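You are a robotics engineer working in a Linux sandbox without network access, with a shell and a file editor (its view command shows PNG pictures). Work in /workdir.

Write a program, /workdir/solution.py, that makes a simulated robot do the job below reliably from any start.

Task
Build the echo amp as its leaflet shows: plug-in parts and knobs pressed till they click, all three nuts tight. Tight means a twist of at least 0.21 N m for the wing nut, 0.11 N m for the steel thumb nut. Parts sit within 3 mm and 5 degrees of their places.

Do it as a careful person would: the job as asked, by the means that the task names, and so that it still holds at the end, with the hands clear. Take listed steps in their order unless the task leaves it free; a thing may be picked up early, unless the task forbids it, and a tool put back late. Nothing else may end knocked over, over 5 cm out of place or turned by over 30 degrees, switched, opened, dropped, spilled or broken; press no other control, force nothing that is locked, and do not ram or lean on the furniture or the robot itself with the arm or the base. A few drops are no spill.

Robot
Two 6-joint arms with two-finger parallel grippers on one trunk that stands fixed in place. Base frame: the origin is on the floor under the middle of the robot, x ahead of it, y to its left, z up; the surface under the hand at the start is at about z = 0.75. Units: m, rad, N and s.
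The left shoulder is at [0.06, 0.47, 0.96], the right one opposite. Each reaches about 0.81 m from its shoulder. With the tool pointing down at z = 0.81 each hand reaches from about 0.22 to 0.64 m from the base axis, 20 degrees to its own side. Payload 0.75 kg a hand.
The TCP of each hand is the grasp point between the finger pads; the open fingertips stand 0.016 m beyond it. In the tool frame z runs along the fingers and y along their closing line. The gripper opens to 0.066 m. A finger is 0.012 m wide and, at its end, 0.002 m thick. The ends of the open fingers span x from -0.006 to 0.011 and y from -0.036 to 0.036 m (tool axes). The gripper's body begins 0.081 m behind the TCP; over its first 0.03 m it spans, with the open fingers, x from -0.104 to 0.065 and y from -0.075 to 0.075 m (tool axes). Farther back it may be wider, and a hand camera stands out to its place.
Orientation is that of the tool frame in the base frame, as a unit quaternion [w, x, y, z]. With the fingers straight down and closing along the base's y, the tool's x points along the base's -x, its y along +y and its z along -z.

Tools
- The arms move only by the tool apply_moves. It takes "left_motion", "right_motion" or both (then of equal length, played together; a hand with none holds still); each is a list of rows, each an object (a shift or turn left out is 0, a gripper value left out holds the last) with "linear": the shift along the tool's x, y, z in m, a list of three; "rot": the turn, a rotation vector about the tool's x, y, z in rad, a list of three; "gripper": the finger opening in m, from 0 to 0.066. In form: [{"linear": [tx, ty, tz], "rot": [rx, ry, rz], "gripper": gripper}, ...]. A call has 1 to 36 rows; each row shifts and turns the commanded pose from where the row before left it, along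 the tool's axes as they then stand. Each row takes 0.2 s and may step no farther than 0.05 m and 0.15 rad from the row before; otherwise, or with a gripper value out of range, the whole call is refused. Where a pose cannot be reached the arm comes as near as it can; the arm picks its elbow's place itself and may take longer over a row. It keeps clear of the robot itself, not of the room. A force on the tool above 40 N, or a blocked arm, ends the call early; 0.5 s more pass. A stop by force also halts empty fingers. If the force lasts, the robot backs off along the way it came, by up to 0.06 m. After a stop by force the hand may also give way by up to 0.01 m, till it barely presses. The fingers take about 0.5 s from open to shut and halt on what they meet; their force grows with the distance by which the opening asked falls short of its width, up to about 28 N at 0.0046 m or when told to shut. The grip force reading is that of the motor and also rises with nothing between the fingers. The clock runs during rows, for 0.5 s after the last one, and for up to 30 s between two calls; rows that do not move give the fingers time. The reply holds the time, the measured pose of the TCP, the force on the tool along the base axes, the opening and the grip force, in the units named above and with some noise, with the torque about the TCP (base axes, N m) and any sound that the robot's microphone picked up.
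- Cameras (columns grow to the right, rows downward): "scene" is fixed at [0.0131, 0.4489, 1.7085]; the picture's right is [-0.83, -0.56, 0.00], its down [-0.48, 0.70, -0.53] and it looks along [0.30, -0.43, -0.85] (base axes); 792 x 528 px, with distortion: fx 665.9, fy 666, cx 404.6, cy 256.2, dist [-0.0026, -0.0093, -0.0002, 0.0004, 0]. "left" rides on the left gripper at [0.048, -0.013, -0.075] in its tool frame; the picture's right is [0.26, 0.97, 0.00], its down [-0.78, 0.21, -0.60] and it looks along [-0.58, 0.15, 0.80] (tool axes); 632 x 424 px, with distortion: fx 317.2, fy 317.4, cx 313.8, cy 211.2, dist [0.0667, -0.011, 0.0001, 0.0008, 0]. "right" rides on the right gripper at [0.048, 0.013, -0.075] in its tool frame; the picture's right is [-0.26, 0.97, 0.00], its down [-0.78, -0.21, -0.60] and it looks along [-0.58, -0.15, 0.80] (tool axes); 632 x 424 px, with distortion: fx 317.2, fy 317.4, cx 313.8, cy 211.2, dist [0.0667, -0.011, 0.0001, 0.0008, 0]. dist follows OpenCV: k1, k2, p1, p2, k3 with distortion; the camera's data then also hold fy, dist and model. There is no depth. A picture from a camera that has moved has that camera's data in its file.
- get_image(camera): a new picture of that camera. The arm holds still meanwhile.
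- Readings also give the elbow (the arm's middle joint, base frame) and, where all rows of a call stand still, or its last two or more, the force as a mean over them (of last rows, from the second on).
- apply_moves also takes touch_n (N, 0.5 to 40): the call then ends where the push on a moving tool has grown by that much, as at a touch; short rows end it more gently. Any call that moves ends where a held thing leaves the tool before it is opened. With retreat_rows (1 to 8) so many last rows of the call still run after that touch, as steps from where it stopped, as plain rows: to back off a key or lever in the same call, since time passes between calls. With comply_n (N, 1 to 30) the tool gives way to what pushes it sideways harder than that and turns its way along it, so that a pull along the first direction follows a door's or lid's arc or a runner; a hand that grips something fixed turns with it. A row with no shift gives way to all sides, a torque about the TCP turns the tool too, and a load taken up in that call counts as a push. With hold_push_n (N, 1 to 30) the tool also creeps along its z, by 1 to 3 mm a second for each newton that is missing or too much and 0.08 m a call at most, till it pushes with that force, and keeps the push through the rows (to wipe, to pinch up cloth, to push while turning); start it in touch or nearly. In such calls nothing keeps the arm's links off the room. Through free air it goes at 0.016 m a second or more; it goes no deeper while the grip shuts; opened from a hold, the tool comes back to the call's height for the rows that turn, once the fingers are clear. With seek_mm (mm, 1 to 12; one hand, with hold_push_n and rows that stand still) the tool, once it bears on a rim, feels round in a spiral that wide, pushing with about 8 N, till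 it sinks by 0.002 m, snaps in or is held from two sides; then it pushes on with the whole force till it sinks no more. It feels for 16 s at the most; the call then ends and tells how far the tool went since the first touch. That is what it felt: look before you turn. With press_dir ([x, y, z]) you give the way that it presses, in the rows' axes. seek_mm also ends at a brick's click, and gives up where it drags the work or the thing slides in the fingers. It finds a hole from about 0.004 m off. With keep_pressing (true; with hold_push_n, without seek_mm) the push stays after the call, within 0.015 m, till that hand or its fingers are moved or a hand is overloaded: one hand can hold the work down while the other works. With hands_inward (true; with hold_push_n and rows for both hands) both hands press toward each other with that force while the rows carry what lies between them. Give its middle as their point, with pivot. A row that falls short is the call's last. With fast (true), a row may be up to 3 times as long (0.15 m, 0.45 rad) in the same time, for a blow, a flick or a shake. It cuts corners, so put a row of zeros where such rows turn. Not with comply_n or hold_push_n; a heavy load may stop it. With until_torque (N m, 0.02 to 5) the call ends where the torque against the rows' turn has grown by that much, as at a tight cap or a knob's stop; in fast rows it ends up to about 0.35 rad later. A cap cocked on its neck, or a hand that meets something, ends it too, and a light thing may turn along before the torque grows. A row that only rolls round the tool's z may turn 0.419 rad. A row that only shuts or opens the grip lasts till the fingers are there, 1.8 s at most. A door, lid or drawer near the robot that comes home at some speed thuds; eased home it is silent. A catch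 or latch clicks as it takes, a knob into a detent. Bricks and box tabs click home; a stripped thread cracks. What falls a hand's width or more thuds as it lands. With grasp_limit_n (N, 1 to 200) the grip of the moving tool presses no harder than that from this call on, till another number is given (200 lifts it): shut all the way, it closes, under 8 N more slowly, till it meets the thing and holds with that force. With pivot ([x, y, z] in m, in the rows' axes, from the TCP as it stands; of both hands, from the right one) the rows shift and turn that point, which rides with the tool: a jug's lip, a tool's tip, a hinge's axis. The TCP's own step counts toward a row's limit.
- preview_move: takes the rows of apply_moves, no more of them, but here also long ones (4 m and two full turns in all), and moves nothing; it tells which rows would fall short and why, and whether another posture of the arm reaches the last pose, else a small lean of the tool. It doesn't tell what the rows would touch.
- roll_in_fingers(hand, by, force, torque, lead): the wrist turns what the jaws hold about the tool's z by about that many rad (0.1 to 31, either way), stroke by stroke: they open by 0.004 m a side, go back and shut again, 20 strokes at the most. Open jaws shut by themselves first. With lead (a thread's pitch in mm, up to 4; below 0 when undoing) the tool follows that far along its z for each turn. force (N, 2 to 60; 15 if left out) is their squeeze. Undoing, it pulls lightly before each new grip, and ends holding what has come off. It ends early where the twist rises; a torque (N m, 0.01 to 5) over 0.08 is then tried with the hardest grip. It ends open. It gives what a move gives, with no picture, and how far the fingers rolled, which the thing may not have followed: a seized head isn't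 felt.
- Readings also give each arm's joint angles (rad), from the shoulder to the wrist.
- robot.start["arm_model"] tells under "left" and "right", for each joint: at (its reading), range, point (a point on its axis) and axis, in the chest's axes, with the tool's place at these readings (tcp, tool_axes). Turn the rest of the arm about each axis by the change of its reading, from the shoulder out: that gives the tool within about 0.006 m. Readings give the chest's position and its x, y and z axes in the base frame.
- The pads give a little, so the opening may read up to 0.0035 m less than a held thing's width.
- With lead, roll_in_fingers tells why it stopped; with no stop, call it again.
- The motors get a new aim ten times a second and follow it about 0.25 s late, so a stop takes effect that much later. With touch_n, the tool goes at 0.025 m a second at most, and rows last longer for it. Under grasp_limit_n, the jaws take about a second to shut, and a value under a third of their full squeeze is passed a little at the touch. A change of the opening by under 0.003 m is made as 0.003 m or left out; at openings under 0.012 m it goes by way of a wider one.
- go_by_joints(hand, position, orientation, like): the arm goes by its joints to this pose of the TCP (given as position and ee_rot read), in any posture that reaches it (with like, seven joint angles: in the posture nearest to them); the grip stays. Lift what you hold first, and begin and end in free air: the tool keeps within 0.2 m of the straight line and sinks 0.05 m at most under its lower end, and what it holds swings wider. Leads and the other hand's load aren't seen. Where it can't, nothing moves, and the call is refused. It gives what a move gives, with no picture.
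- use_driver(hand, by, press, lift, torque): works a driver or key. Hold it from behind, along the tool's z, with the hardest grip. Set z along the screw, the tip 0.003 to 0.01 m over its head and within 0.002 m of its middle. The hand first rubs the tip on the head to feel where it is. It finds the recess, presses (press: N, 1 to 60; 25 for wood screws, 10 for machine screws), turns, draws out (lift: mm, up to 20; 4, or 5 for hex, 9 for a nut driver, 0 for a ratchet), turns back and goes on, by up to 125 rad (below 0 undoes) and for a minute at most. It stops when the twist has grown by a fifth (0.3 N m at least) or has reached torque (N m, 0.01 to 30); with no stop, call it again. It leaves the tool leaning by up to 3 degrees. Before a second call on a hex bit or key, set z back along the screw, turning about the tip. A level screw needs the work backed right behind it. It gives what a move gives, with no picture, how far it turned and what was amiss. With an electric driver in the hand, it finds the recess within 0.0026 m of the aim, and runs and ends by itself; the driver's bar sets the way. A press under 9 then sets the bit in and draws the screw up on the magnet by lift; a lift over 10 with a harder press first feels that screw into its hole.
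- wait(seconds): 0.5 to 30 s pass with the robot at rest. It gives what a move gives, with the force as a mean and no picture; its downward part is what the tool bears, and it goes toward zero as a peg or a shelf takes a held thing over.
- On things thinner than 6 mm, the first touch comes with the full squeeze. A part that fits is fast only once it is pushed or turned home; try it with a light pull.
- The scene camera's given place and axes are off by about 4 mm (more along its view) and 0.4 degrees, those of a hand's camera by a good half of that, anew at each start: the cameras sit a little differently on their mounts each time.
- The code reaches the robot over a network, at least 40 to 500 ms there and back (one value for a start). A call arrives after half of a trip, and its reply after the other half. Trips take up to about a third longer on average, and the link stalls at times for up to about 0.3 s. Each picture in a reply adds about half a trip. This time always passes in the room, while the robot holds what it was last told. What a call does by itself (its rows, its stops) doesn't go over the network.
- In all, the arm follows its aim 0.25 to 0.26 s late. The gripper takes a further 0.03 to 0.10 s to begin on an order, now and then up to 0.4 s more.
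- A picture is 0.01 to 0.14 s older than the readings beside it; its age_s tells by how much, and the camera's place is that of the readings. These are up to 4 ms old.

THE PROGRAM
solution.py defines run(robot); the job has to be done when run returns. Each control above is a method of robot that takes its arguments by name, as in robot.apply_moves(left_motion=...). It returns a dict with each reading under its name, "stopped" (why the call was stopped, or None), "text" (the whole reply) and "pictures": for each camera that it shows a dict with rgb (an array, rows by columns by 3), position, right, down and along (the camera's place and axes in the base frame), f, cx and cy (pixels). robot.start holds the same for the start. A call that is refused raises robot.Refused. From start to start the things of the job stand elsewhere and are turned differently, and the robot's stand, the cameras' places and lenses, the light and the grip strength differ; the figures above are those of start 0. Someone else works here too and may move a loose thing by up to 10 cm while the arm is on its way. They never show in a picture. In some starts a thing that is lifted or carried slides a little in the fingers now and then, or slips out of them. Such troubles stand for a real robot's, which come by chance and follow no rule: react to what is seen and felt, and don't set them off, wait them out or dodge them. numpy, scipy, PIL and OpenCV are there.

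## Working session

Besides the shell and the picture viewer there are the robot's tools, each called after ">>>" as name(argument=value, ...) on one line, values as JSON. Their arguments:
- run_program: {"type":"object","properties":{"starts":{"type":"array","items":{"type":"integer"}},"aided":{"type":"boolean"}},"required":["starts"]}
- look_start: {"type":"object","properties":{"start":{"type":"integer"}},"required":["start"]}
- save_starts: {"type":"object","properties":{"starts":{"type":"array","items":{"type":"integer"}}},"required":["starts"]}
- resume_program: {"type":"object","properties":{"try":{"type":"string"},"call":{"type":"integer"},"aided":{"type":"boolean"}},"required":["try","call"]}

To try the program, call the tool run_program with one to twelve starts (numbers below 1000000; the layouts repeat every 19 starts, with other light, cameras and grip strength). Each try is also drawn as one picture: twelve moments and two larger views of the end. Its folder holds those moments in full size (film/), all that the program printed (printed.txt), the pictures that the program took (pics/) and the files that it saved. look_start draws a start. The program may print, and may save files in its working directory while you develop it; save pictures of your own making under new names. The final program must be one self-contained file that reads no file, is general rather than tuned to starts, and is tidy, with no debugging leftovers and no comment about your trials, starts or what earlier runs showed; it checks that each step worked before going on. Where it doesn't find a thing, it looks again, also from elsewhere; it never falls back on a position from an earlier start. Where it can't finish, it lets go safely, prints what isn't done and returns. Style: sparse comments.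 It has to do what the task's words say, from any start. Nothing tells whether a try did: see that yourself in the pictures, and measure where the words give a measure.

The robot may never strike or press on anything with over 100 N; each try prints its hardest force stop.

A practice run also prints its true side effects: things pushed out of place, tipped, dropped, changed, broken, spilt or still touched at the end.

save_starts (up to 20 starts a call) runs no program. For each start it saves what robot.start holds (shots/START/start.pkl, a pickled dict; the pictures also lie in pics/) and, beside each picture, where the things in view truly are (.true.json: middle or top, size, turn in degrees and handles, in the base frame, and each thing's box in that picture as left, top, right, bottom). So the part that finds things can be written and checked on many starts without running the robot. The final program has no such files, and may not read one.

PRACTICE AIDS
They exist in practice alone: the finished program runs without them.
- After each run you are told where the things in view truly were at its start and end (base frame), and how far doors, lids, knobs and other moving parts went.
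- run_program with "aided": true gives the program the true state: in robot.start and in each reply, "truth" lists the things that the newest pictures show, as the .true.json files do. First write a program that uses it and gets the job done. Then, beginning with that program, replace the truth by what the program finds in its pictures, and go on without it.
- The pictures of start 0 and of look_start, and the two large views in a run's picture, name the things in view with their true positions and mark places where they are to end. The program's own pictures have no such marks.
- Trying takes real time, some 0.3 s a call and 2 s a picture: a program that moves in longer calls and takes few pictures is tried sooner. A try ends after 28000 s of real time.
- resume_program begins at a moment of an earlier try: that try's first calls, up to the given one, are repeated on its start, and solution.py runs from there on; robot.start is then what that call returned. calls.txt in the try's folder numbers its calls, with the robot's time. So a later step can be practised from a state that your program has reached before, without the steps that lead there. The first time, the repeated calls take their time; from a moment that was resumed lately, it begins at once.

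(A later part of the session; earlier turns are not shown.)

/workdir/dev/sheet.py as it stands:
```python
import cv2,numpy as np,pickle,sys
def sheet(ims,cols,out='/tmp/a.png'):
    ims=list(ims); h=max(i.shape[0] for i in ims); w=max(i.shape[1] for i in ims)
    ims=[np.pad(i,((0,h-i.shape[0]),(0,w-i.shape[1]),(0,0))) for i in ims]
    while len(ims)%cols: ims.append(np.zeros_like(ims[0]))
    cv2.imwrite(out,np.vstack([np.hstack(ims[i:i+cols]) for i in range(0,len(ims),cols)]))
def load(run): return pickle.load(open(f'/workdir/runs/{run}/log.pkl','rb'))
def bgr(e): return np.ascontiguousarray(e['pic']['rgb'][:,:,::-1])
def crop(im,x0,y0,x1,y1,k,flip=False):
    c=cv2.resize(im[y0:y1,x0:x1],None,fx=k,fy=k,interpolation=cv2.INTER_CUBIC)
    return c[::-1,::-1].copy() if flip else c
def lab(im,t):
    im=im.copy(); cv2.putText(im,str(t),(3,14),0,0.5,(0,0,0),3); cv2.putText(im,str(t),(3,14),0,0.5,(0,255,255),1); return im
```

>>> run_program(starts=[200,201,202,203,204,205,206,207,208,209], aided=true)

```text
start 200: the program ran to its end; ended at 2068 s after 1601 calls; force stops 0; side effects: none; picture: runs/064_start200/film.png
truly, at the start (base frame, m): amplifier chassis middle [0.447, 0.032, 0.786], turned -80.0 degrees; ring transformer middle [0.311, 0.087, 0.763], turned 99.0 degrees; clamp disc middle [0.59, 0.309, 0.754], turned 168.0 degrees; main board middle [0.501, -0.203, 0.764], turned -92.0 degrees; tone board middle [0.58, -0.314, 0.772], turned -7.0 degrees; amplifier hood middle [0.44, 0.267, 0.795], turned -87.0 degrees; wing nut middle [0.303, 0.178, 0.757], turned -149.0 degrees; capacitor middle [0.543, -0.363, 0.758], turned -84.0 degrees; capacitor middle [0.628, -0.433, 0.758], turned 117.0 degrees; heat sink middle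 [0.462, -0.331, 0.757], turned 156.0 degrees; relay middle [0.325, -0.398, 0.758], turned 126.0 degrees; blue player module middle [0.357, -0.15, 0.769], turned -76.0 degrees; red radio module middle [0.368, -0.193, 0.769], turned -76.0 degrees; flat fuse middle [0.285, -0.066, 0.753], turned -26.0 degrees; steel thumb nut middle [0.404, -0.341, 0.755], turned 81.0 degrees; steel thumb nut middle [0.273, -0.243, 0.755], turned -88.0 degrees
truly, at the end (base frame, m): amplifier chassis middle [0.34, 0.015, 0.786], turned -80.0 degrees; amplifier hood middle [0.34, 0.016, 0.802], turned -80.0 degrees; steel thumb nut middle [0.34, -0.075, 0.816], turned -65.0 degrees; steel thumb nut middle [0.309, 0.099, 0.816], turned 65.0 degrees; amplifier knob middle [0.291, 0.026, 0.821], turned -28.0 degrees; amplifier knob middle [0.284, 0.063, 0.821], turned -178.0 degrees; amplifier knob middle [0.298, -0.012, 0.821], turned 114.0 degrees; amplifier knob middle [0.304, -0.049, 0.821], turned -80.0 degrees; short white lead middle [0.313, -0.535, 0.752]; short white lead middle [0.395, -0.535, 0.752]; narrow white plug middle [0.334, -0.621, 0.753], turned 93.0 degrees; wide white plug middle [0.374, -0.622, 0.754], turned -90.0 degrees; short white lead middle [0.477, -0.535, 0.752]; narrow white plug middle [0.416, -0.621, 0.753], turned 93.0 degrees; wide white plug middle [0.456, -0.622, 0.754], turned -90.0 degrees; short black lead middle [0.559, -0.534, 0.752]
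#202 v18 s3 the clamp disc is not in the fingers as it was [check_grip:1958 < lift:2135 < fetch:2146]
undone 0 wall 30 cpu 134

start 201: the program ran to its end; ended at 2193 s after 1570 calls; force stops 0; side effects: none; picture: runs/064_start201/film.png
truly, at the start (base frame, m): amplifier chassis middle [0.466, -0.017, 0.786], turned -84.0 degrees; ring transformer middle [0.306, -0.095, 0.763], turned -137.0 degrees; clamp disc middle [0.594, 0.312, 0.754], turned 58.0 degrees; main board middle [0.497, -0.23, 0.764], turned -99.0 degrees; tone board middle [0.369, -0.499, 0.779], turned -81.0 degrees; amplifier hood middle [0.467, 0.222, 0.795], turned -94.0 degrees; wing nut middle [0.291, 0.156, 0.757], turned 104.0 degrees; capacitor middle [0.316, -0.249, 0.758], turned 11.0 degrees; capacitor middle [0.553, -0.395, 0.758], turned -13.0 degrees; heat sink middle [0.285, -0.189, 0.757], turned -131.0 degrees; relay middle [0.298, -0.337, 0.758], turned 45.0 degrees; blue player module middle [0.377, -0.171, 0.769], turned -89.0 degrees; red radio module middle [0.377, -0.216, 0.769], turned -89.0 degrees; flat fuse middle [0.429, -0.148, 0.753], turned 180.0 degrees; steel thumb nut middle [0.557, -0.313, 0.755], turned -174.0 degrees; amplifier knob middle [0.64, 0.232, 0.758], turned -40.0 degrees
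truly, at the end (base frame, m): amplifier chassis middle [0.322, 0.001, 0.786], turned -86.0 degrees; amplifier hood middle [0.322, 0.0, 0.802], turned -86.0 degrees; steel thumb nut middle [0.3, 0.088, 0.816], turned 168.0 degrees; steel thumb nut middle [0.312, -0.088, 0.816], turned 63.0 degrees; amplifier knob middle [0.28, -0.059, 0.821], turned 113.0 degrees; amplifier knob middle [0.272, 0.055, 0.821], turned 112.0 degrees; amplifier knob middle [0.275, 0.017, 0.821], turned 49.0 degrees; amplifier knob middle [0.277, -0.021, 0.821], turned -149.0 degrees; short white lead middle [0.313, -0.585, 0.752]; short white lead middle [0.395, -0.585, 0.752]; short white lead middle [0.477, -0.585, 0.752]; narrow white plug middle [0.334, -0.671, 0.753], turned 93.0 degrees; wide white plug middle [0.292, -0.672, 0.754], turned -90.0 degrees; wide white plug middle [0.374, -0.672, 0.754], turned -90.0 degrees; narrow white plug middle [0.416, -0.671, 0.753], turned 93.0 degrees; wide white plug middle [0.456, -0.672, 0.754], turned -90.0 degrees
#1146 v138 s16 no thumb nut is in sight [pick:2383 < fill:2391 < work:2428]
undone 0 wall 30 cpu 151

start 202: the program ran to its end; ended at 2134 s after 1580 calls; force stops 0; side effects: none; picture: runs/064_start202/film.png
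truly, at the start (base frame, m): amplifier chassis middle [0.516, 0.053, 0.786], turned -91.0 degrees; ring transformer middle [0.356, 0.069, 0.763], turned 174.0 degrees; clamp disc middle [0.376, 0.474, 0.754], turned -57.0 degrees; main board middle [0.547, -0.132, 0.764], turned -85.0 degrees; tone board middle [0.665, -0.269, 0.772], turned -2.0 degrees; amplifier hood middle [0.495, 0.331, 0.795], turned -89.0 degrees; wing nut middle [0.612, 0.434, 0.757], turned -24.0 degrees; capacitor middle [0.347, -0.143, 0.758], turned 160.0 degrees; capacitor middle [0.579, -0.32, 0.758], turned -24.0 degrees; heat sink middle [0.663, -0.36, 0.757], turned 155.0 degrees; relay middle [0.325, -0.069, 0.758], turned -118.0 degrees; blue player module middle [0.424, -0.102, 0.769], turned -92.0 degrees; red radio module middle [0.422, -0.146, 0.769], turned -92.0 degrees; flat fuse middle [0.481, -0.229, 0.753], turned 91.0 degrees; steel thumb nut middle [0.557, -0.262, 0.755], turned 127.0 degrees; steel thumb nut middle [0.482, -0.382, 0.755], turned -57.0 degrees
truly, at the end (base frame, m): amplifier chassis middle [0.347, 0.056, 0.786], turned -85.0 degrees; amplifier hood middle [0.348, 0.056, 0.802], turned -85.0 degrees; steel thumb nut middle [0.323, 0.142, 0.816], turned 152.0 degrees; steel thumb nut middle [0.339, -0.033, 0.816], turned 145.0 degrees; amplifier knob middle [0.296, 0.109, 0.821], turned 170.0 degrees; amplifier knob middle [0.303, 0.034, 0.821], turned -136.0 degrees; amplifier knob middle [0.306, -0.004, 0.821], turned -118.0 degrees; amplifier knob middle [0.299, 0.071, 0.821], turned -170.0 degrees; short white lead middle [0.363, -0.485, 0.752]; wide white plug middle [0.342, -0.571, 0.754], turned -90.0 degrees; narrow white plug middle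 [0.384, -0.571, 0.753], turned 93.0 degrees; short white lead middle [0.445, -0.485, 0.752]; wide white plug middle [0.424, -0.571, 0.754], turned -90.0 degrees; narrow white plug middle [0.466, -0.571, 0.753], turned 93.0 degrees; wide white plug middle [0.506, -0.571, 0.754], turned -90.0 degrees; short white lead middle [0.527, -0.485, 0.752]

undone 0 wall 29 cpu 125

start 203: the program ran to its end; ended at 3351 s after 1914 calls; force stops 0; side effects: none; picture: runs/064_start203/film.png
truly, at the start (base frame, m): amplifier chassis middle [0.432, -0.029, 0.786], turned -178.0 degrees; ring transformer middle [0.302, 0.287, 0.763], turned 158.0 degrees; clamp disc middle [0.628, 0.172, 0.754], turned 178.0 degrees; main board middle [0.505, -0.315, 0.764], turned -85.0 degrees; tone board middle [0.433, -0.162, 0.772], turned 156.0 degrees; amplifier hood middle [0.473, 0.177, 0.795], turned -90.0 degrees; wing nut middle [0.291, 0.129, 0.757], turned -148.0 degrees; capacitor middle [0.604, -0.393, 0.758], turned 72.0 degrees; capacitor middle [0.355, -0.443, 0.758], turned 174.0 degrees; heat sink middle [0.545, -0.432, 0.757], turned 9.0 degrees; relay middle [0.291, -0.165, 0.758], turned -107.0 degrees; blue player module middle [0.286, -0.259, 0.769], turned -71.0 degrees; red radio module middle [0.301, -0.302, 0.769], turned -71.0 degrees; flat fuse middle [0.306, -0.4, 0.753], turned 68.0 degrees; steel thumb nut middle [0.469, -0.417, 0.755], turned 81.0 degrees; steel thumb nut middle [0.488, -0.551, 0.755], turned -117.0 degrees
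truly, at the end (base frame, m): amplifier chassis middle [0.36, -0.077, 0.786], turned -177.0 degrees; amplifier hood middle [0.359, -0.078, 0.802], turned -177.0 degrees; steel thumb nut middle [0.447, -0.057, 0.816], turned -13.0 degrees; steel thumb nut middle [0.272, -0.065, 0.816], turned 82.0 degrees; amplifier knob middle [0.414, -0.028, 0.821], turned 161.0 degrees; amplifier knob middle [0.339, -0.031, 0.821], turned 147.0 degrees; amplifier knob middle [0.301, -0.033, 0.821], turned -60.0 degrees; amplifier knob middle [0.377, -0.03, 0.821], turned -26.0 degrees; short white lead middle [0.313, -0.635, 0.752]; short white lead middle [0.395, -0.635, 0.752]; module holder middle [0.299, -0.303, 0.754], turned -71.0 degrees; narrow board rest middle [0.433, -0.298, 0.755], turned -90.0 degrees; short white lead middle [0.477, -0.635, 0.752]; wide board rest middle [0.505, -0.315, 0.755], turned -85.0 degrees; narrow white plug middle [0.334, -0.721, 0.753], turned 93.0 degrees; wide white plug middle [0.292, -0.721, 0.754], turned -90.0 degrees
#143 v9 s0 the relay is not where it was [lose:1604 < check:1930 < take:1933 < lif]
#1004 v119 s14 stopped in row 7 (right hand): the held thing left the  [call:1027 < follow:1045 < steer:1874 < t]
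#1077 v119 s14 the hood is not where it was [lose:1604 < check:1930 < take:1933 < lif]
#1146 v119 s14 the hood is not where it was [lose:1604 < check:1930 < take:1933 < lif]
#1215 v119 s14 the hood is not where it was [lose:1604 < check:1930 < take:1933 < lif]
undone 0 wall 37 cpu 198

start 204: the program ran to its end; ended at 2774 s after 1635 calls; force stops 0; side effects: none; picture: runs/064_start204/film.png
truly, at the start (base frame, m): amplifier chassis middle [0.418, 0.112, 0.786], turned 174.0 degrees; ring transformer middle [0.398, 0.256, 0.763], turned 147.0 degrees; clamp disc middle [0.379, 0.435, 0.754], turned -127.0 degrees; main board middle [0.573, -0.077, 0.764], turned -85.0 degrees; tone board middle [0.578, -0.334, 0.772], turned 173.0 degrees; amplifier hood middle [0.53, 0.376, 0.795], turned -93.0 degrees; wing nut middle [0.327, 0.318, 0.757], turned 43.0 degrees; capacitor middle [0.495, -0.197, 0.758], turned -7.0 degrees; capacitor middle [0.334, -0.04, 0.758], turned -130.0 degrees; heat sink middle [0.583, -0.2, 0.757], turned 21.0 degrees; relay middle [0.561, 0.103, 0.758], turned -9.0 degrees; blue player module middle [0.418, -0.043, 0.769], turned -87.0 degrees; red radio module middle [0.42, -0.088, 0.769], turned -87.0 degrees; flat fuse middle [0.455, -0.276, 0.753], turned 99.0 degrees; steel thumb nut middle [0.557, 0.05, 0.755], turned 179.0 degrees; steel thumb nut middle [0.442, -0.338, 0.755], turned 119.0 degrees
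truly, at the end (base frame, m): amplifier chassis middle [0.406, 0.13, 0.786], turned 175.0 degrees; amplifier hood middle [0.407, 0.13, 0.802], turned 175.0 degrees; steel thumb nut middle [0.32, 0.153, 0.816], turned 43.0 degrees; steel thumb nut middle [0.495, 0.139, 0.816], turned -119.0 degrees; amplifier knob middle [0.429, 0.175, 0.821], turned 57.0 degrees; amplifier knob middle [0.353, 0.18, 0.821], turned -158.0 degrees; amplifier knob middle [0.391, 0.177, 0.821], turned 1.0 degrees; amplifier knob middle [0.467, 0.172, 0.821], turned -76.0 degrees; wide white plug middle [0.342, -0.522, 0.754], turned -90.0 degrees; short white lead middle [0.363, -0.435, 0.752]; narrow white plug middle [0.384, -0.521, 0.753], turned 93.0 degrees; wide white plug middle [0.424, -0.522, 0.754], turned -90.0 degrees; short white lead middle [0.445, -0.435, 0.752]; narrow white plug middle [0.466, -0.521, 0.753], turned 93.0 degrees; wide white plug middle [0.506, -0.522, 0.754], turned -90.0 degrees; short white lead middle [0.527, -0.435, 0.752]
#1238 v154 s16 the thumb nut is not where it was [lose:1604 < check:1930 < take:1933 < lif]
undone 0 wall 34 cpu 150

start 205: the program ran to its end; ended at 2538 s after 1562 calls; force stops 0; side effects: none; picture: runs/064_start205/film.png
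truly, at the start (base frame, m): amplifier chassis middle [0.424, -0.052, 0.786], turned 87.0 degrees; ring transformer middle [0.334, 0.144, 0.763], turned 13.0 degrees; clamp disc middle [0.297, -0.076, 0.754], turned -146.0 degrees; main board middle [0.504, -0.266, 0.764], turned -92.0 degrees; tone board middle [0.366, -0.479, 0.772], turned 90.0 degrees; amplifier hood middle [0.46, 0.178, 0.795], turned -86.0 degrees; wing nut middle [0.432, 0.346, 0.757], turned 133.0 degrees; capacitor middle [0.518, -0.44, 0.758], turned -159.0 degrees; capacitor middle [0.391, -0.204, 0.758], turned -141.0 degrees; heat sink middle [0.314, -0.541, 0.757], turned 81.0 degrees; relay middle [0.593, -0.434, 0.758], turned 101.0 degrees; blue player module middle [0.362, -0.264, 0.769], turned -104.0 degrees; red radio module middle [0.352, -0.308, 0.769], turned -104.0 degrees; flat fuse middle [0.474, -0.403, 0.753], turned -59.0 degrees; steel thumb nut middle [0.442, -0.455, 0.755], turned -155.0 degrees; steel thumb nut middle [0.278, -0.387, 0.755], turned 114.0 degrees
truly, at the end (base frame, m): amplifier chassis middle [0.332, -0.042, 0.786], turned 88.0 degrees; amplifier hood middle [0.332, -0.043, 0.802], turned 88.0 degrees; steel thumb nut middle [0.351, 0.045, 0.816], turned -142.0 degrees; amplifier knob middle [0.378, -0.025, 0.821], turned 56.0 degrees; amplifier knob middle [0.38, 0.013, 0.821], turned 31.0 degrees; amplifier knob middle [0.375, -0.101, 0.821], turned 61.0 degrees; amplifier knob middle [0.376, -0.063, 0.821], turned 71.0 degrees; short white lead middle [0.313, -0.635, 0.752]; short white lead middle [0.395, -0.635, 0.752]; module holder middle [0.349, -0.31, 0.754], turned -103.0 degrees; narrow board rest middle [0.433, -0.298, 0.755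], turned -90.0 degrees; short white lead middle [0.477, -0.635, 0.752]; narrow white plug middle [0.334, -0.721, 0.753], turned 93.0 degrees; wide white plug middle [0.292, -0.722, 0.754], turned -90.0 degrees; wide white plug middle [0.374, -0.722, 0.754], turned -90.0 degrees; narrow white plug middle [0.416, -0.721, 0.753], turned 93.0 degrees

undone 0 wall 32 cpu 128

start 206: the program ran to its end; ended at 972 s after 575 calls; force stops 0; side effects: none; picture: runs/064_start206/film.png
truly, at the start (base frame, m): amplifier chassis middle [0.439, -0.087, 0.786], turned 91.0 degrees; ring transformer middle [0.313, -0.043, 0.763], turned -111.0 degrees; clamp disc middle [0.317, 0.175, 0.754], turned -107.0 degrees; main board middle [0.516, -0.28, 0.764], turned -80.0 degrees; tone board middle [0.349, -0.402, 0.777], turned -89.0 degrees; amplifier hood middle [0.465, 0.14, 0.795], turned -86.0 degrees; wing nut middle [0.623, 0.191, 0.757], turned -170.0 degrees; capacitor middle [0.278, -0.155, 0.758], turned -47.0 degrees; capacitor middle [0.285, -0.36, 0.758], turned -61.0 degrees; heat sink middle [0.422, -0.425, 0.757], turned 12.0 degrees; relay middle [0.56, -0.393, 0.758], turned 52.0 degrees; blue player module middle [0.363, -0.257, 0.769], turned -102.0 degrees; red radio module middle [0.353, -0.301, 0.769], turned -102.0 degrees; flat fuse middle [0.608, -0.304, 0.753], turned 13.0 degrees; steel thumb nut middle [0.363, -0.57, 0.755], turned -10.0 degrees; steel thumb nut middle [0.512, -0.515, 0.755], turned -55.0 degrees
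truly, at the end (base frame, m): amplifier chassis middle [0.382, -0.108, 0.786], turned 90.0 degrees; ring transformer middle [0.353, -0.17, 0.77], turned 130.0 degrees; clamp disc middle [0.351, -0.17, 0.787], turned 74.0 degrees; main board middle [0.516, -0.28, 0.764], turned -80.0 degrees; tone board middle [0.349, -0.402, 0.777], turned -89.0 degrees; amplifier hood middle [0.412, 0.128, 0.795], turned 15.0 degrees; wing nut middle [0.394, -0.182, 0.764], turned -139.0 degrees; capacitor middle [0.278, -0.155, 0.758], turned -47.0 degrees; capacitor middle [0.285, -0.36, 0.758], turned -61.0 degrees; heat sink middle [0.422, -0.425, 0.757], turned 12.0 degrees; relay middle [0.56, -0.393, 0.758], turned 52.0 degrees; blue player module middle [0.363, -0.257, 0.769], turned -102.0 degrees; red radio module middle [0.353, -0.301, 0.769], turned -102.0 degrees; flat fuse middle [0.608, -0.304, 0.753], turned 13.0 degrees; steel thumb nut middle [0.363, -0.57, 0.755], turned -10.0 degrees; steel thumb nut middle [0.512, -0.515, 0.755], turned -55.0 degrees
#302 v32 s4 the grip missed the wing nut [screw:2277 < fill:2398 < work:2428]
#372 v33 s4 the wing nut is not on its thread [lose:1604 < screw:2269 < fill:2398 < wor]
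#438 v33 s4 no wing nut is in sight [pick:2383 < fill:2391 < work:2428]
#503 v33 s4 no wing nut is in sight [pick:2383 < fill:2391 < work:2428]
#568 v33 s4 no wing nut is in sight [pick:2383 < fill:2391 < work:2428]
undone 17 wall 16 cpu 179

start 207: the program ran to its end; ended at 648 s after 450 calls; force stops 0; side effects: none; picture: runs/064_start207/film.png
truly, at the start (base frame, m): amplifier chassis middle [0.454, -0.015, 0.786], turned -101.0 degrees; ring transformer middle [0.31, 0.021, 0.763], turned 6.0 degrees; clamp disc middle [0.469, 0.393, 0.754], turned 159.0 degrees; main board middle [0.497, -0.221, 0.764], turned -103.0 degrees; tone board middle [0.363, -0.296, 0.772], turned 171.0 degrees; amplifier hood middle [0.461, 0.237, 0.795], turned -86.0 degrees; wing nut middle [0.632, 0.268, 0.757], turned 142.0 degrees; capacitor middle [0.425, -0.478, 0.758], turned -10.0 degrees; capacitor middle [0.616, -0.305, 0.758], turned -45.0 degrees; heat sink middle [0.347, -0.4, 0.757], turned 133.0 degrees; relay middle [0.569, -0.284, 0.758], turned 109.0 degrees; blue player module middle [0.312, -0.104, 0.769], turned -108.0 degrees; red radio module middle [0.299, -0.146, 0.769], turned -108.0 degrees; flat fuse middle [0.342, -0.516, 0.753], turned 71.0 degrees; steel thumb nut middle [0.596, -0.357, 0.755], turned -53.0 degrees; steel thumb nut middle [0.533, -0.363, 0.755], turned -48.0 degrees
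truly, at the end (base frame, m): amplifier chassis middle [0.436, -0.009, 0.786], turned -102.0 degrees; ring transformer middle [0.477, 0.046, 0.77], turned -33.0 degrees; clamp disc middle [0.478, 0.046, 0.787], turned -58.0 degrees; main board middle [0.497, -0.221, 0.764], turned -103.0 degrees; tone board middle [0.363, -0.296, 0.772], turned 171.0 degrees; amplifier hood middle [0.458, 0.212, 0.795], turned 75.0 degrees; wing nut middle [0.632, 0.268, 0.757], turned 142.0 degrees; capacitor middle [0.425, -0.478, 0.758], turned -10.0 degrees; capacitor middle [0.616, -0.305, 0.758], turned -45.0 degrees; heat sink middle [0.347, -0.4, 0.757], turned 133.0 degrees; relay middle [0.569, -0.284, 0.758], turned 109.0 degrees; blue player module middle [0.307, -0.102, 0.769], turned -105.0 degrees; red radio module middle [0.296, -0.146, 0.769], turned -105.0 degrees; flat fuse middle [0.342, -0.516, 0.753], turned 71.0 degrees; steel thumb nut middle [0.596, -0.357, 0.755], turned -53.0 degrees; steel thumb nut middle [0.533, -0.363, 0.755], turned -48.0 degrees
#182 v16 s4 no way to bring the wing nut to its place [plan:2092 < lift:2127 < fetch:2146 < ins]
#248 v16 s4 no way to bring the wing nut to its place [plan:2092 < lift:2127 < fetch:2146 < ins]
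#313 v16 s4 no way to bring the wing nut to its place [plan:2092 < lift:2127 < fetch:2146 < ins]
#378 v16 s4 no way to bring the wing nut to its place [plan:2092 < lift:2127 < fetch:2146 < ins]
#443 v16 s4 no way to bring the wing nut to its place [plan:2092 < lift:2127 < fetch:2146 < ins]
undone 17 wall 13 cpu 139

start 208: the program ran to its end; ended at 1962 s after 1278 calls; force stops 0; side effects: none; picture: runs/064_start208/film.png
truly, at the start (base frame, m): amplifier chassis middle [0.451, 0.135, 0.786], turned -104.0 degrees; ring transformer middle [0.399, 0.53, 0.763], turned 4.0 degrees; clamp disc middle [0.311, 0.122, 0.754], turned -167.0 degrees; main board middle [0.513, -0.078, 0.764], turned -90.0 degrees; tone board middle [0.322, -0.024, 0.772], turned 92.0 degrees; amplifier hood middle [0.473, 0.377, 0.795], turned -90.0 degrees; wing nut middle [0.309, 0.371, 0.757], turned 116.0 degrees; capacitor middle [0.379, -0.348, 0.758], turned -107.0 degrees; heat sink middle [0.322, -0.214, 0.757], turned -76.0 degrees; relay middle [0.519, -0.239, 0.758], turned -68.0 degrees; blue player module middle [0.376, -0.044, 0.769], turned -95.0 degrees; red radio module middle [0.372, -0.089, 0.769], turned -95.0 degrees; flat fuse middle [0.466, -0.136, 0.753], turned -116.0 degrees; steel thumb nut middle [0.649, -0.211, 0.755], turned -175.0 degrees; steel thumb nut middle [0.583, -0.166, 0.755], turned -27.0 degrees; amplifier knob middle [0.574, 0.509, 0.758], turned -138.0 degrees
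truly, at the end (base frame, m): amplifier chassis middle [0.435, 0.148, 0.786], turned -100.0 degrees; ring transformer middle [0.476, 0.204, 0.77], turned -99.0 degrees; clamp disc middle [0.475, 0.203, 0.787], turned -137.0 degrees; main board middle [0.442, 0.138, 0.777], turned 81.0 degrees; tone board middle [0.39, 0.156, 0.802], turned -100.0 degrees; amplifier hood middle [0.473, 0.377, 0.795], turned -90.0 degrees; wing nut middle [0.475, 0.204, 0.798], turned 2.0 degrees; capacitor middle [0.421, 0.1, 0.778], turned -47.0 degrees; capacitor middle [0.444, 0.096, 0.783], turned -38.0 degrees; heat sink middle [0.422, 0.141, 0.787], turned -99.0 degrees; relay middle [0.433, 0.181, 0.788], turned -99.0 degrees; blue player module middle [0.447, 0.123, 0.79], turned 80.0 degrees; red radio module middle [0.371, -0.086, 0.769], turned -95.0 degrees; flat fuse middle [0.456, 0.173, 0.792], turned -98.0 degrees; steel thumb nut middle [0.649, -0.211, 0.755], turned -175.0 degrees; steel thumb nut middle [0.583, -0.166, 0.755], turned -27.0 degrees
#976 v122 s12 the blue module is not in its socket [push_home:2245 < fill:2400 < work:2428]
#1075 v127 s12 the blue module is not in its socket [push_home:2245 < fill:2400 < work:2428]
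#1141 v127 s12 no blue module is in sight [pick:2383 < fill:2391 < work:2428]
#1206 v127 s12 no blue module is in sight [pick:2383 < fill:2391 < work:2428]
#1271 v127 s12 no blue module is in sight [pick:2383 < fill:2391 < work:2428]
undone 9 wall 26 cpu 238

start 209: the program ran to its end; ended at 2222 s after 1645 calls; force stops 0; side effects: none; picture: runs/064_start209/film.png
truly, at the start (base frame, m): amplifier chassis middle [0.466, -0.03, 0.786], turned -88.0 degrees; ring transformer middle [0.346, 0.15, 0.763], turned -51.0 degrees; clamp disc middle [0.307, -0.032, 0.754], turned -39.0 degrees; main board middle [0.513, -0.228, 0.764], turned -90.0 degrees; tone board middle [0.512, -0.314, 0.772], turned 0.0 degrees; amplifier hood middle [0.488, 0.214, 0.795], turned 89.0 degrees; wing nut middle [0.394, 0.392, 0.757], turned -120.0 degrees; capacitor middle [0.454, -0.504, 0.758], turned 93.0 degrees; capacitor middle [0.373, -0.202, 0.758], turned 28.0 degrees; heat sink middle [0.578, -0.266, 0.757], turned -21.0 degrees; relay middle [0.313, -0.348, 0.758], turned 6.0 degrees; blue player module middle [0.311, -0.207, 0.769], turned -108.0 degrees; red radio module middle [0.297, -0.25, 0.769], turned -108.0 degrees; flat fuse middle [0.597, -0.384, 0.753], turned 28.0 degrees; steel thumb nut middle [0.325, -0.513, 0.755], turned -107.0 degrees; steel thumb nut middle [0.387, -0.346, 0.755], turned -18.0 degrees
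truly, at the end (base frame, m): amplifier chassis middle [0.323, 0.012, 0.786], turned -82.0 degrees; amplifier hood middle [0.323, 0.012, 0.802], turned -82.0 degrees; steel thumb nut middle [0.319, -0.077, 0.816], turned 102.0 degrees; amplifier knob middle [0.285, -0.05, 0.821], turned 102.0 degrees; amplifier knob middle [0.28, -0.012, 0.821], turned -71.0 degrees; short white lead middle [0.313, -0.585, 0.752]; short white lead middle [0.395, -0.585, 0.752]; short white lead middle [0.477, -0.585, 0.752]; narrow white plug middle [0.334, -0.671, 0.753], turned 93.0 degrees; wide white plug middle [0.374, -0.672, 0.754], turned -90.0 degrees; narrow white plug middle [0.416, -0.671, 0.753], turned 93.0 degrees; module holder middle [0.295, -0.251, 0.754], turned -108.0 degrees; wide white plug middle [0.456, -0.672, 0.754], turned -90.0 degrees; narrow board rest middle [0.433, -0.248, 0.755], turned -90.0 degrees; short black lead middle [0.559, -0.584, 0.752]; narrow white plug middle [0.498, -0.671, 0.753], turned 93.0 degrees
#457 v49 s7 the fuse is not where it was [lose:1604 < find_top:1910 < lift:2126 < ]
#1526 v181 s20 no way to bring the knob to its place [plan:2092 < lift:2127 < fetch:2146 < ins]
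undone 0 wall 30 cpu 137
```

```bash
cd /workdir/runs; grep -v "^  v\|^    #" 064_start207/log.txt | cut -c1-200 | head -24; echo; grep -n "" 064_start206/log.txt | sed -n '/===== 4/,/Setback/p' | cut -c1-200 | head -50
```

```text
|hood 1.55* 0.48 0.27|main 1.29* 0.19 0.15|tone 1.24* 0.22 0.11|ring 1.38* 0.17 0.14|heat 1.31* 0.92 0.70|clam 1.68* 0.69 0.64|blue 1.22* 0.53 0.51|red  1.16* 0.39 0.30|rela 1.56* 0.45 0.26|capa 1.39*
SAVED s1_0 call 60 t 104.6
   berth [-20.  10.   0.] 80.0 []
   haul right [-19.  11.  -0.] [-0.1  0.4  0. ] 7.7
   haul right [15. -7.  1.] [-0.1  0.2  0.1] 7.7
   haul right [-9.  2.  0.] [-0.1  0.3 -2.2] 7.7
   haul right [-1.  5.  0.] [-0.1  0.3  0.7] 7.7
   berth [0. 0. 0.] 80.0 []
SAVED s2_0 call 107 t 145.3
===== 2 ring transformer
PLAN ring transformer left grip 1 56 tilt 8 at [305.  19. 750.] stop None cost 0.6 0.1s
   enter 0 0 [ 0.27 47.21] [ 1.2  42.24] [0. 0. 0.] [ 0.9 -0.5  1.4]
   press 3 [ 3.7 -4.4  7.2] -0.4 
   seat [ 0.92 -0.17]
   left True [0.83 0.01]
SAVED s3_0 call 132 t 183.8
===== 3 clamp disc
PLAN clamp disc left grip 1 16 tilt 8 at [465. 390. 750.] stop None cost 0.7 0.0s
   enter 0 1 [ 0.5  21.94] [ 0.58 15.74] [0. 0. 0.] [ 0.7 -0.7  3.8]
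   press 3 [-2.3  2.2  7.2] -0.4 
   seat [ 0.79 -0.17]
   left True [ 0.73 -0.01]
SAVED s4_0 call 161 t 225.5
===== 4 wing nut

43:===== 4 wing nut
44:PLAN hood left grip 0 9 tilt 0 at [465. 142. 750.] stop (array([410., 130., 750.]), 0) cost 3.4 0.1s
45:  v18 l|hood 0.95/84 1.4 0.6
46:  v19 l|hood 0.97/88 0.1 0.0
47:  v20 l|hood 0.99/155 2.1 0.2
48:PLAN wing nut left grip 71 13.5 tilt 40 at [622. 194. 750.] stop (array([390., 280., 750.]), 0) cost 28.8 0.5s
49:   tight wing nut [ 0.  1. -0.]
50:  v21 l|wing  0.52/44 2.9 0.1
51:   slid 3.3 11.8
52:  v22 l|wing  0.50/41 0.2 1.1
53:   slid 3.4 11.8
54:  v23 l|wing  0.57/70 0.3 0.4
55:PLAN wing nut left grip 0 13.0 tilt 0 at [390. 280. 750.] stop (array([290.,  30., 750.]), 0) cost 5.8 0.5s
56:  v24 l|wing  0.62/51 0.7 2.0
57:  v25 l|wing  0.61/50 0.1 0.4
58:  v26 l|wing  0.57/74 1.3 2.3
59:PLAN wing nut right grip 0 13.0 tilt 0 at [290.  29. 750.] stop None cost 0.0 0.0s
60:  v27 r|wing  0.54/39 1.2 0.5
61:  v28 r|chass 0.82/328 0.4 0.1|wing  0.72/28 6.1 5.3
62:   slid 5.8 11.8
63:  v29 r|chass 0.85/269 0.3 0.0|wing  0.70/19 1.8 4.2
64:   slid 7.0 11.8
65:   enter 0 1 [ 0.54 14.61] [0.91 9.  ] [0. 0. 0.] [ 2.   1.1 16.2]
66:  v30 r|chass 0.93/197 0.3 0.0|wing  NO 0.25/25 0.0 0.0
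67:  v31 r|chass 0.90/565 0.4 0.1|wing  NO 0.16/18 0.0 0.0
68:   stroke 0 [0.  4.6] 0.1 [ 6. -4. -6. -8. -3. -3. 13.] 0.0 T z764.0 y-139
69:
70:FAIL Failed('the grip missed the wing nut') screw:2277 < fill:2398 < work:2428
71:SAVED f1 call 302 t 484.5
72:Setback: the grip missed the wing nut.
74:===== 4 wing nut
75:  v32 r|chass 0.86/537 0.1 0.0|wing  NO 0.20/20 0.0 0.0
76:
77:FAIL Failed('the wing nut is not on its thread') lose:1604 < screw:2269 < fill:2398 < work:2428
78:SAVED f2 call 372 t 589.3
79:Setback: the wing nut is not on its thread.
82:===== 4 wing nut
83:
84:FAIL Failed('no wing nut is in sight') pick:2383 < fill:2391 < work:2428
85:SAVED f3 call 438 t 712.6
86:Setback: no wing nut is in sight.
89:===== 4 wing nut
90:
91:FAIL Failed('no wing nut is in sight') pick:2383 < fill:2391 < work:2428
92:SAVED f4 call 503 t 838.2
93:Setback: no wing nut is in sight.
96:===== 4 wing nut
97:
98:FAIL Failed('no wing nut is in sight') pick:2383 < fill:2391 < work:2428
99:SAVED f5 call 568 t 962.2
```

```bash
cd /workdir/runs; sed -n '/===== 6/,/Setback/p' 064_start208/log.txt | cut -c1-170 | head -150 | grep -v "^SAVED"
```

```text
===== 6 main board
PLAN main board right grip 55 11.5 tilt 16 at [519. -68. 761.] stop (array([300., -30., 750.]), 0) cost 13.9 0.4s
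   tight main board [ 0.6  1.3 -0.3]
  v40 r|main  0.69/321 1.1 2.0
  v41 r|main  0.63/309 0.1 0.2
  v42 r|main  0.79/516 1.6 0.4
PLAN main board left grip 39 54.0 tilt 0 at [299. -29. 750.] stop None cost 3.0 0.1s
  v43 l|chass 0.88/505 0.3 0.0|tone  0.88/361 0.3 0.0
  v44 l|main  0.73/518 0.9 0.7
  v45 l|chass 0.80/360 0.2 0.1|tone  0.85/251 0.1 0.0|main  0.76/545 0.3 0.1
  v46 l|chass 0.84/351 0.2 0.0|tone  0.76/155 0.1 0.0|main  0.76/549 0.1 0.0
   enter 0 1 [ 0.76 10.56] [0.31 4.69] [0. 0. 0.] [ 2.1 -1.4  3.3]
   press 3 [ 6.  -5.2 11.2] -0.9 
   seat [ 0.52 -0.87]
  v47 l|chass 0.79/423 0.2 0.0|tone  0.85/322 0.1 0.0|main  0.86/612 0.5 0.2
   left True [0.42 0.04]
===== 7 fuse
  v48 r top fuse [0.61] 0.95
PLAN fuse right grip 16 19.0 tilt 8 at [ 480. -131.  753.] stop (array([ 413., -266.,  752.]), 90) cost 11.0 0.6s
  v49 r|fuse 0.73/41 1.1 0.4
  v50 r|fuse 0.68/36 0.2 0.6
  v51 r|fuse 1.00/97 2.0 0.3
PLAN fuse right grip 23 19.0 tilt 40 at [ 414. -264.  752.] stop (array([300., 120., 750.]), 0) cost 9.4 0.7s
  v52 r|fuse 0.95/59 0.5 0.6
  v53 r|fuse 0.93/48 0.2 0.9
  v54 r|fuse 0.87/99 1.7 2.4
PLAN fuse left grip 0 19.0 tilt 0 at [300. 119. 750.] stop None cost 0.0 0.0s
  v55 l|fuse 0.65/56 0.5 0.5
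  v56 l|main  0.80/484 0.4 0.1|chass 0.91/98 0.0 0.0|tone  0.93/57 0.0 0.0|fuse 0.74/65 0.1 0.4
  v57 l|main  0.70/353 0.0 0.0|chass 0.94/102 0.0 0.0|tone  0.93/15 0.0 0.0|fuse 0.74/65 0.0 0.1
   enter 0 0 [0.59 5.66] [0.3  1.62] [0. 0. 0.] [0.5 0.1 4.9]
   press 7 [ 8.6 -9.1 14.4] -0.4 
   press 10 [ 8.6 -9.1 17.5] -0.5 
    #508 go t=746.5  ['heard: snap']
   press 13 [ 13.2 -13.5  19.9] -1.2 heard: snap
   seat [ 0.57 -1.84]
  v58 l|main  0.75/540 0.3 0.0|chass 0.95/95 0.1 0.0|tone  0.91/38 0.1 0.0|fuse 0.85/60 0.2 0.1
   left True [ 0.15 -0.  ]
===== 8 relay
PLAN relay right grip 0 15 tilt 0 at [ 528. -229.  750.] stop (array([300., -30., 750.]), 0) cost 3.1 0.4s
  v59 r|relay 0.95/62 1.5 0.8
  v60 r|relay 0.80/52 0.0 0.2
  v61 r|relay 0.71/70 2.7 0.4
PLAN relay left grip 0 15 tilt 0 at [301. -28. 750.] stop None cost 0.1 0.0s
  v62 l|relay 0.80/74 0.7 1.8
  v63 l|main  0.71/433 0.1 0.0|chass 0.85/227 0.1 0.1|relay 0.79/73 0.0 0.2
  v64 l|main  0.69/297 0.2 0.0|chass 0.75/197 0.1 0.1|relay 0.85/78 0.1 0.1
   enter 0 1 [0.63 7.06] [0.61 2.07] [0. 0. 0.] [-6.   6.8  6.5]
   press 7 [ 9.3 -9.5 14.7] -0.3 
   press 10 [ 4.4 -5.1 17.3] -0.5 
    #558 go t=825.0  ['heard: snap']
   press 13 [ 6.6 -7.2 19.2] -1.3 heard: snap
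   seat [ 1.63 -2.14]
  v65 l|main  0.74/502 0.1 0.0|chass 0.83/292 0.1 0.0|tone  0.94/148 0.1 0.0|relay 0.93/84 1.1 0.2
   left True [1.07 0.02]
===== 9 capacitor
  v66 r top capacitor [-0.82] 0.89
PLAN capacitor right grip 39 16.0 tilt 48 at [ 400. -343.  758.] stop (array([310.,  10., 750.]), 0) cost 8.8 1.8s
  v67 r|capac 0.88/69 1.0 0.3
  v68 r|capac 0.95/73 0.1 0.1
  v69 r|capac 0.83/87 1.3 0.0
PLAN capacitor left grip 0 16.0 tilt 0 at [310.   9. 750.] stop None cost 0.0 0.1s
  v70 l|capac 0.98/108 0.9 0.1
  v71 l|main  0.88/381 0.6 0.1|chass 0.92/142 0.1 0.0|tone  NO 0.83/11 0.0 0.0|capac 0.95/106 0.3 0.1
  v72 l|main  0.83/263 0.2 0.0|chass 0.83/57 0.0 0.0|capac 0.93/105 0.2 0.1
   enter 0 1 [0.19 7.28] [0.43 1.27] [0. 0. 0.] [-1.   0.7  3.6]
    #615 go t=927.9  ['heard: snap']
   press 7 [ 8.7 -7.2 14.7] -1.2 heard: snap
   seat [ 0.81 -1.76]
  v73 l|main  0.88/398 1.1 0.1|chass 0.88/161 0.1 0.0|capac 0.95/86 0.2 0.0
   left True [0.23 0.02]
===== 10 capacitor
  v74 r top capacitor [-0.73] 0.86
PLAN capacitor right grip 14 16.0 tilt 0 at [ 456. -209.  758.] stop (array([310.,  23., 758.]), 90) cost 10.8 1.6s
  v75 r|capac 0.91/58 0.7 2.2
  v76 r|capac 0.96/61 0.1 0.1
  v77 r|capac 0.74/53 2.4 0.4
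PLAN capacitor right grip 23 16.0 tilt 40 at [311.  25. 758.] stop (array([310.,  10., 750.]), 0) cost 9.3 1.6s
  v78 r|capac 0.95/59 0.3 1.8
  v79 r|capac 0.97/62 0.1 0.3
  v80 r|capac 0.97/100 2.2 0.1
PLAN capacitor left grip 0 16.0 tilt 0 at [312.   9. 750.] stop None cost 0.0 0.0s
  v81 l|capac 0.98/105 0.9 0.1
  v82 l|main  0.84/369 1.2 0.1|chass 0.90/135 0.1 0.0|capac 0.89/99 0.3 0.1
  v83 l|main  0.83/247 0.1 0.0|chass 0.92/68 0.1 0.0|capac 0.80/96 0.2 0.1
   enter 0 0 [0.21 6.4 ] [0.29 0.72] [0. 0. 0.] [ 1.  -1.3  4.4]
   press 7 [ 0.5 -0.4 13.2] -0.3 
    #689 go t=1043.3  ['heard: snap']
   press 10 [10.3 -8.1 15.7] -1.2 heard: snap
   seat [ 0.7  -1.18]
  v84 l|main  0.84/462 0.1 0.0|chass 0.88/156 0.1 0.1|capac 0.97/86 0.1 0.0
   left True [0.05 0.01]
===== 11 heat sink
PLAN heat sink right grip 14 40.0 tilt 0 at [ 314. -212.  757.] stop (array([ 426., -252.,  757.]), 90) cost 11.3 0.8s
  v85 r|heat  0.93/316 0.3 0.4
  v86 r|heat  0.95/323 0.1 0.2
  v87 r|heat  0.92/250 1.7 0.2
PLAN heat sink right grip 23 40.0 tilt 40 at [ 427. -251.  757.] stop (array([310.,  10., 750.]), 0) cost 9.8 1.0s
  v88 r|heat  0.89/256 0.3 1.2
  v89 r|heat  0.85/162 0.1 0.1
  v90 r|heat  0.94/189 0.6 0.3
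PLAN heat sink left grip 40 14.0 tilt 0 at [310.  10. 750.] stop None cost 0.0 0.0s
  v91 l|heat  0.85/240 1.9 2.1
  v92 l|main  0.73/249 0.1 0.0|chass 0.73/40 0.1 0.0|tone  0.88/91 0.0 0.0|heat  0.89/312 0.2 0.3
  v93 l|main  0.75/210 0.1 0.0|chass 0.86/62 0.0 0.0|tone  0.81/31 0.1 0.0|heat  0.90/317 0.1 0.1
   enter 0 2 [0.51 7.6 ] [0.99 2.81] [0. 0. 0.] [ 0.9 -2.2 14.7]
  v94 l|main  0.77/201 0.3 0.0|chass 0.86/59 0.1 0.0|tone  0.55/25 0.1 0.0|heat  0.87/282 0.1 0.1
   enter 1 1 [0.38 7.28] [1.4  2.98] [0. 0. 0.] [ 0.1  0.6 14.4]
  v95 l|main  0.75/208 0.1 0.0|chass 0.84/61 0.1 0.0|tone  0.72/30 0.0 0.0|heat  0.88/290 0.1 0.1
   enter 2 3 [0.92 8.38] [0.83 2.49] [0. 0. 0.] [-8.2  7.7 10.5]
   press 7 [ 8.2 -7.  24. ] -0.2 
   press 10 [ 1.  -0.1 25.5] -0.3 
   press 13 [-3.1  2.6 26.7] -0.4 
   press 16 [10.7 -8.8 32.3] -0.9 
   seat [1.05 1.47]
  v96 l|main  0.74/292 0.0 0.1|chass 0.87/121 0.1 0.1|tone  0.84/89 0.1 0.0|heat  0.93/330 0.2 0.2
   left True [ 0.25 -0.01]
  v97 l|main  0.81/404 0.1 0.1|chass 0.84/154 0.1 0.0|tone  0.87/108 0.1 0.0|heat  0.94/302 0.2 0.0
   press 10 [ 9.6 -8.7 18.7] -0.3 
   press 14 [ 13.4 -12.1  22.2] -0.3 
   press 18 [ 15.9 -14.7  27.8] -0.5 
PLAN heat sink left grip 49 14.0 tilt 0 at [479. 113. 800.] stop (array([310.,  10., 782.]), 180) cost 28.6 0.9s
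  v98 l|heat  0.96/271 0.9 0.2
  v99 l|heat  0.90/256 0.1 0.2
  v100 l|heat  0.98/244 1.7 0.3
PLAN heat sink right grip 36 40.0 tilt 50 at [309.  11. 782.] stop (array([ 426., -252.,  757.]), 90) cost 25.1 1.0s
  v101 r|heat  0.82/153 0.8 0.2
  v102 r|heat  0.85/250 0.0 0.1
  v103 r|heat  0.90/223 2.1 0.3
PLAN heat sink right grip 23 40.0 tilt 40 at [ 427. -251.  757.] stop (array([310.,  10., 750.]), 0) cost 14.3 0.8s
  v104 r|heat  0.86/251 0.2 1.5
  v105 r|heat  0.89/175 0.1 0.1
  v106 r|heat  0.92/184 1.0 0.2
PLAN heat sink left grip 40 14.0 tilt 0 at [310.  11. 750.] stop None cost 0.0 0.0s
  v107 l|heat  0.85/318 1.5 2.5
  v108 l|main  0.76/237 0.2 0.0|chass 0.77/44 0.0 0.0|tone  0.82/83 0.2 0.1|heat  0.92/341 0.1 0.3
  v109 l|main  0.77/205 0.2 0.0|chass 0.84/59 0.0 0.0|tone  0.79/32 0.0 0.0|heat  0.93/342 0.1 0.1
   enter 0 1 [0.71 6.55] [0.49 2.93] [0. 0. 0.] [-3.8  3.9 15. ]
  v110 l|main  0.78/197 0.3 0.0|chass 0.87/60 0.0 0.0|tone  0.63/28 0.1 0.0|heat  0.95/276 0.7 1.1
   enter 1 1 [0.61 7.21] [0.92 2.1 ] [0. 0. 0.] [ 2.3 -1.3  5.2]
   press 7 [ 3.4 -2.6 13.9] -0.5 
   press 10 [10.9 -8.6 17.9] -0.5 
   press 13 [ 12.2 -10.4  20. ] -0.6 
    #899 go t=1359.6  ['heard: snap']
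   press 16 [ 14.2 -12.4  23.5] -1.7 heard: snap
```

```bash
cd /workdir/runs; sed -n '/#899 go/,$p' 064_start208/log.txt | cut -c1-170 | grep -v "^SAVED" | head -60; cat /workdir/dev/show.py
```

```text
    #899 go t=1359.6  ['heard: snap']
   press 16 [ 14.2 -12.4  23.5] -1.7 heard: snap
   seat [ 1.44 -1.87]
  v111 l|main  0.70/283 0.0 0.0|chass 0.88/120 0.0 0.0|tone  0.91/93 0.2 0.1|heat  0.92/306 0.3 0.2
   left True [ 0.28 -0.01]
===== 12 blue module
PLAN blue module left grip 1 5 tilt 8 at [381. -36. 754.] stop None cost 1.1 0.0s
  v112 l|blue  0.76/63 0.4 1.3
  v113 l|main  0.69/344 0.3 0.0|chass 0.87/147 0.1 0.0|blue  0.82/70 0.2 0.5
  v114 l|main  0.69/313 0.2 0.0|chass 0.89/90 0.1 0.0|blue  0.84/68 0.2 0.4
   enter 0 1 [0.25 7.75] [0.13 0.16] [0. 0. 0.] [ 1.8 -1.1  3.6]
   press 7 [ 7.7 -6.4 14.2] -0.3 
   press 10 [ 9.  -6.7 15.9] -0.4 
   press 13 [ 12.3 -10.8  17.7] -0.4 
   press 16 [11.9 -9.6 20.1] -0.5 
   seat [ 0.54 -0.96]
    #931 go t=1404.5  ['heard: snap']
  v115 l|main  0.67/362 0.7 0.1|chass 0.93/137 0.2 0.0|tone  0.87/96 0.1 0.0|blue  0.83/122 0.3 0.1
   left True [0.26 0.01]
  v116 l|main  0.76/453 1.0 0.1|chass 0.92/116 0.1 0.0|tone  0.87/42 0.1 0.0|blue  0.80/129 0.1 0.0
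   press 10 [ 1.9 -1.7  4.3] -15.2 
    #942 go t=1415.3  ['heard: pop']
PLAN blue module left grip 0 5 tilt 0 at [452. 132. 768.] stop None cost 0.0 0.0s
    #943 ap t=1416.5  ['heard: snap']
  v117 l|blue  0.54/57 1.2 0.9
  v118 l|main  NO 0.08/67 0.0 0.0|chass 0.81/115 0.1 0.0|tone  0.83/37 0.0 0.0|blue  0.64/69 0.2 0.2
  v119 l|main  NO 0.11/73 0.0 0.0|chass 0.85/82 0.1 0.0|tone  NO 0.63/7 0.0 0.0|blue  0.57/62 0.5 1.3
   enter 0 2 [0.77 8.64] [2.05 2.09] [0. 0. 0.] [-0.5 -1.1 12.2]
   press 7 [ 5.2 -7.1 19.9] -1.1 
   press 10 [ 5.  -6.5 21.3] -1.9 
   press 13 [ 2.5 -2.6 20.7] -4.1 
   seat [ 1.89 -2.62]
  v120 l|main  NO 0.19/127 0.0 0.0|chass 0.85/135 0.2 0.2|tone  0.80/62 0.1 0.0|blue  NO 0.17/41 0.0 0.0
   left False [0. 0.]
  v121 l|main  NO 0.12/120 0.0 0.0|chass 0.91/160 0.1 0.0|tone  0.82/35 0.0 0.0|blue  NO 0.14/38 0.0 0.0

FAIL Failed('the blue module is not in its socket') push_home:2245 < fill:2400 < work:2428
Setback: the blue module is not in its socket.
   unconfirmed main board [False, False, False, False]
   unconfirmed main board [False, False, False, False]
   unconfirmed main board [False, False, False, False]
===== 12 blue module
PLAN blue module left grip 0 5 tilt 0 at [453. 132. 768.] stop None cost 0.0 0.0s
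  v122 l|blue  0.58/51 3.8 4.4
  v123 l|main  NO 0.18/143 0.0 0.0|chass 0.78/129 0.3 0.0|tone  0.75/82 0.1 0.0|blue  0.67/51 0.7 2.6
  v124 l|main  NO 0.13/78 0.0 0.0|chass 0.88/101 0.2 0.0|tone  0.91/44 0.1 0.0|blue  0.57/56 0.9 2.5
   enter 0 2 [0.25 7.84] [1.41 1.31] [0. 0. 0.] [ 1.  -1.3  6.5]
   press 7 [ 5.7 -5.4 15.5] -2.7 
   seat [ 1.47 -2.61]
  v125 l|main  NO 0.26/163 0.0 0.0|chass 0.87/147 0.3 0.1|tone  0.82/87 0.1 0.0|blue  NO 0.21/35 0.0 0.0
   left False [0. 0.]
  v126 l|main  NO 0.22/168 0.0 0.0|chass 0.81/152 0.1 0.0|tone  0.85/50 0.0 0.0|blue  NO 0.25/44 0.0 0.0

FAIL Failed('the blue module is not in its socket') push_home:2245 < fill:2400 < work:2428
Setback: the blue module is not in its socket.
   unconfirmed main board [False, False, False, False]
   unconfirmed main board [False, False, False, False]
   unconfirmed main board [False, False, False, False]
   unconfirmed main board [False, False, False, False]
|blue 0.66 0.59 0.44 0.44 0.41 0.33 0.28|blue 0.66 0.59 0.44 0.44 0.41 0.33 0.28   unconfirmed blue module [False, False, False, False]
import sys;sys.path.insert(0,'/workdir/dev')
from devkit import *
from sheet import sheet,lab
def run_dir(n): return sorted(glob.glob(f'/workdir/runs/{int(n):03d}_*'))[0] if str(n).isdigit() else glob.glob(f'/workdir/runs/{n}*')[0]
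def load_view(run,i):
    e=pickle.load(open(f'{run_dir(run)}/views/{i:03d}.pkl','rb'))
    tool=inverse(e['camera'])@e['tool']
    v=View(e['pic'],e['camera'],[(FINGER_COVERS[s],tool@pose((0,s*e['gap']/2,0))) for s in(-1,1)])
    return e,v
def overlay(e,v,k=1.,box=None,dots=True):
    im=cv2.resize(np.clip(v.rgb*v.gain,0,255).astype(np.uint8)[:,:,::-1],None,fx=k,fy=k,interpolation=cv2.INTER_CUBIC).copy()
    bodies=[(KINDS[n].shape,T) for n,T,_ in e['things']]
    if dots:
        for i,(s,T) in enumerate(bodies):
            if not v.shows(apply(T,s.middle),s.radius): continue
            l,t,sure=v.edges(s,T,bodies[:i]+bodies[i+1:],3000)
            if len(l):
                for p in v.project(apply(T,l)): cv2.circle(im,tuple(((p+.5)*k-.5).round().astype(int)),1 if k>2.9 else 0,(255,0,255),-1)
        for s in(-1,1):
            for p in v.project(apply(e['tool']@pose((0,s*e['gap']/2,0)),FINGERS[s].edges[:,:3])): cv2.circle(im,tuple(((p+.5)*k-.5).round().astype(int)),0,(255,255,0),-1)
    if box is not None: im=im[int(box[1]*k):int(box[3]*k),int(box[0]*k):int(box[2]*k)]
    return im[::-1,::-1].copy()
if __name__=='__main__':
    a=sys.argv[1:];run=a[0];mode=a[1];ids=[int(x) for x in a[2:]]
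    k,box,cols={'f':(.78,None,3),'F':(1.18,None,2),'c':(2,(190,30,440,250),3),'C':(3,(190,30,440,250),2),'s':(1.5,(190,30,440,250),4)}[mode[0]]
    sheet([lab(overlay(*load_view(run,i),k,box,'n' not in mode),i) for i in ids],cols)
```

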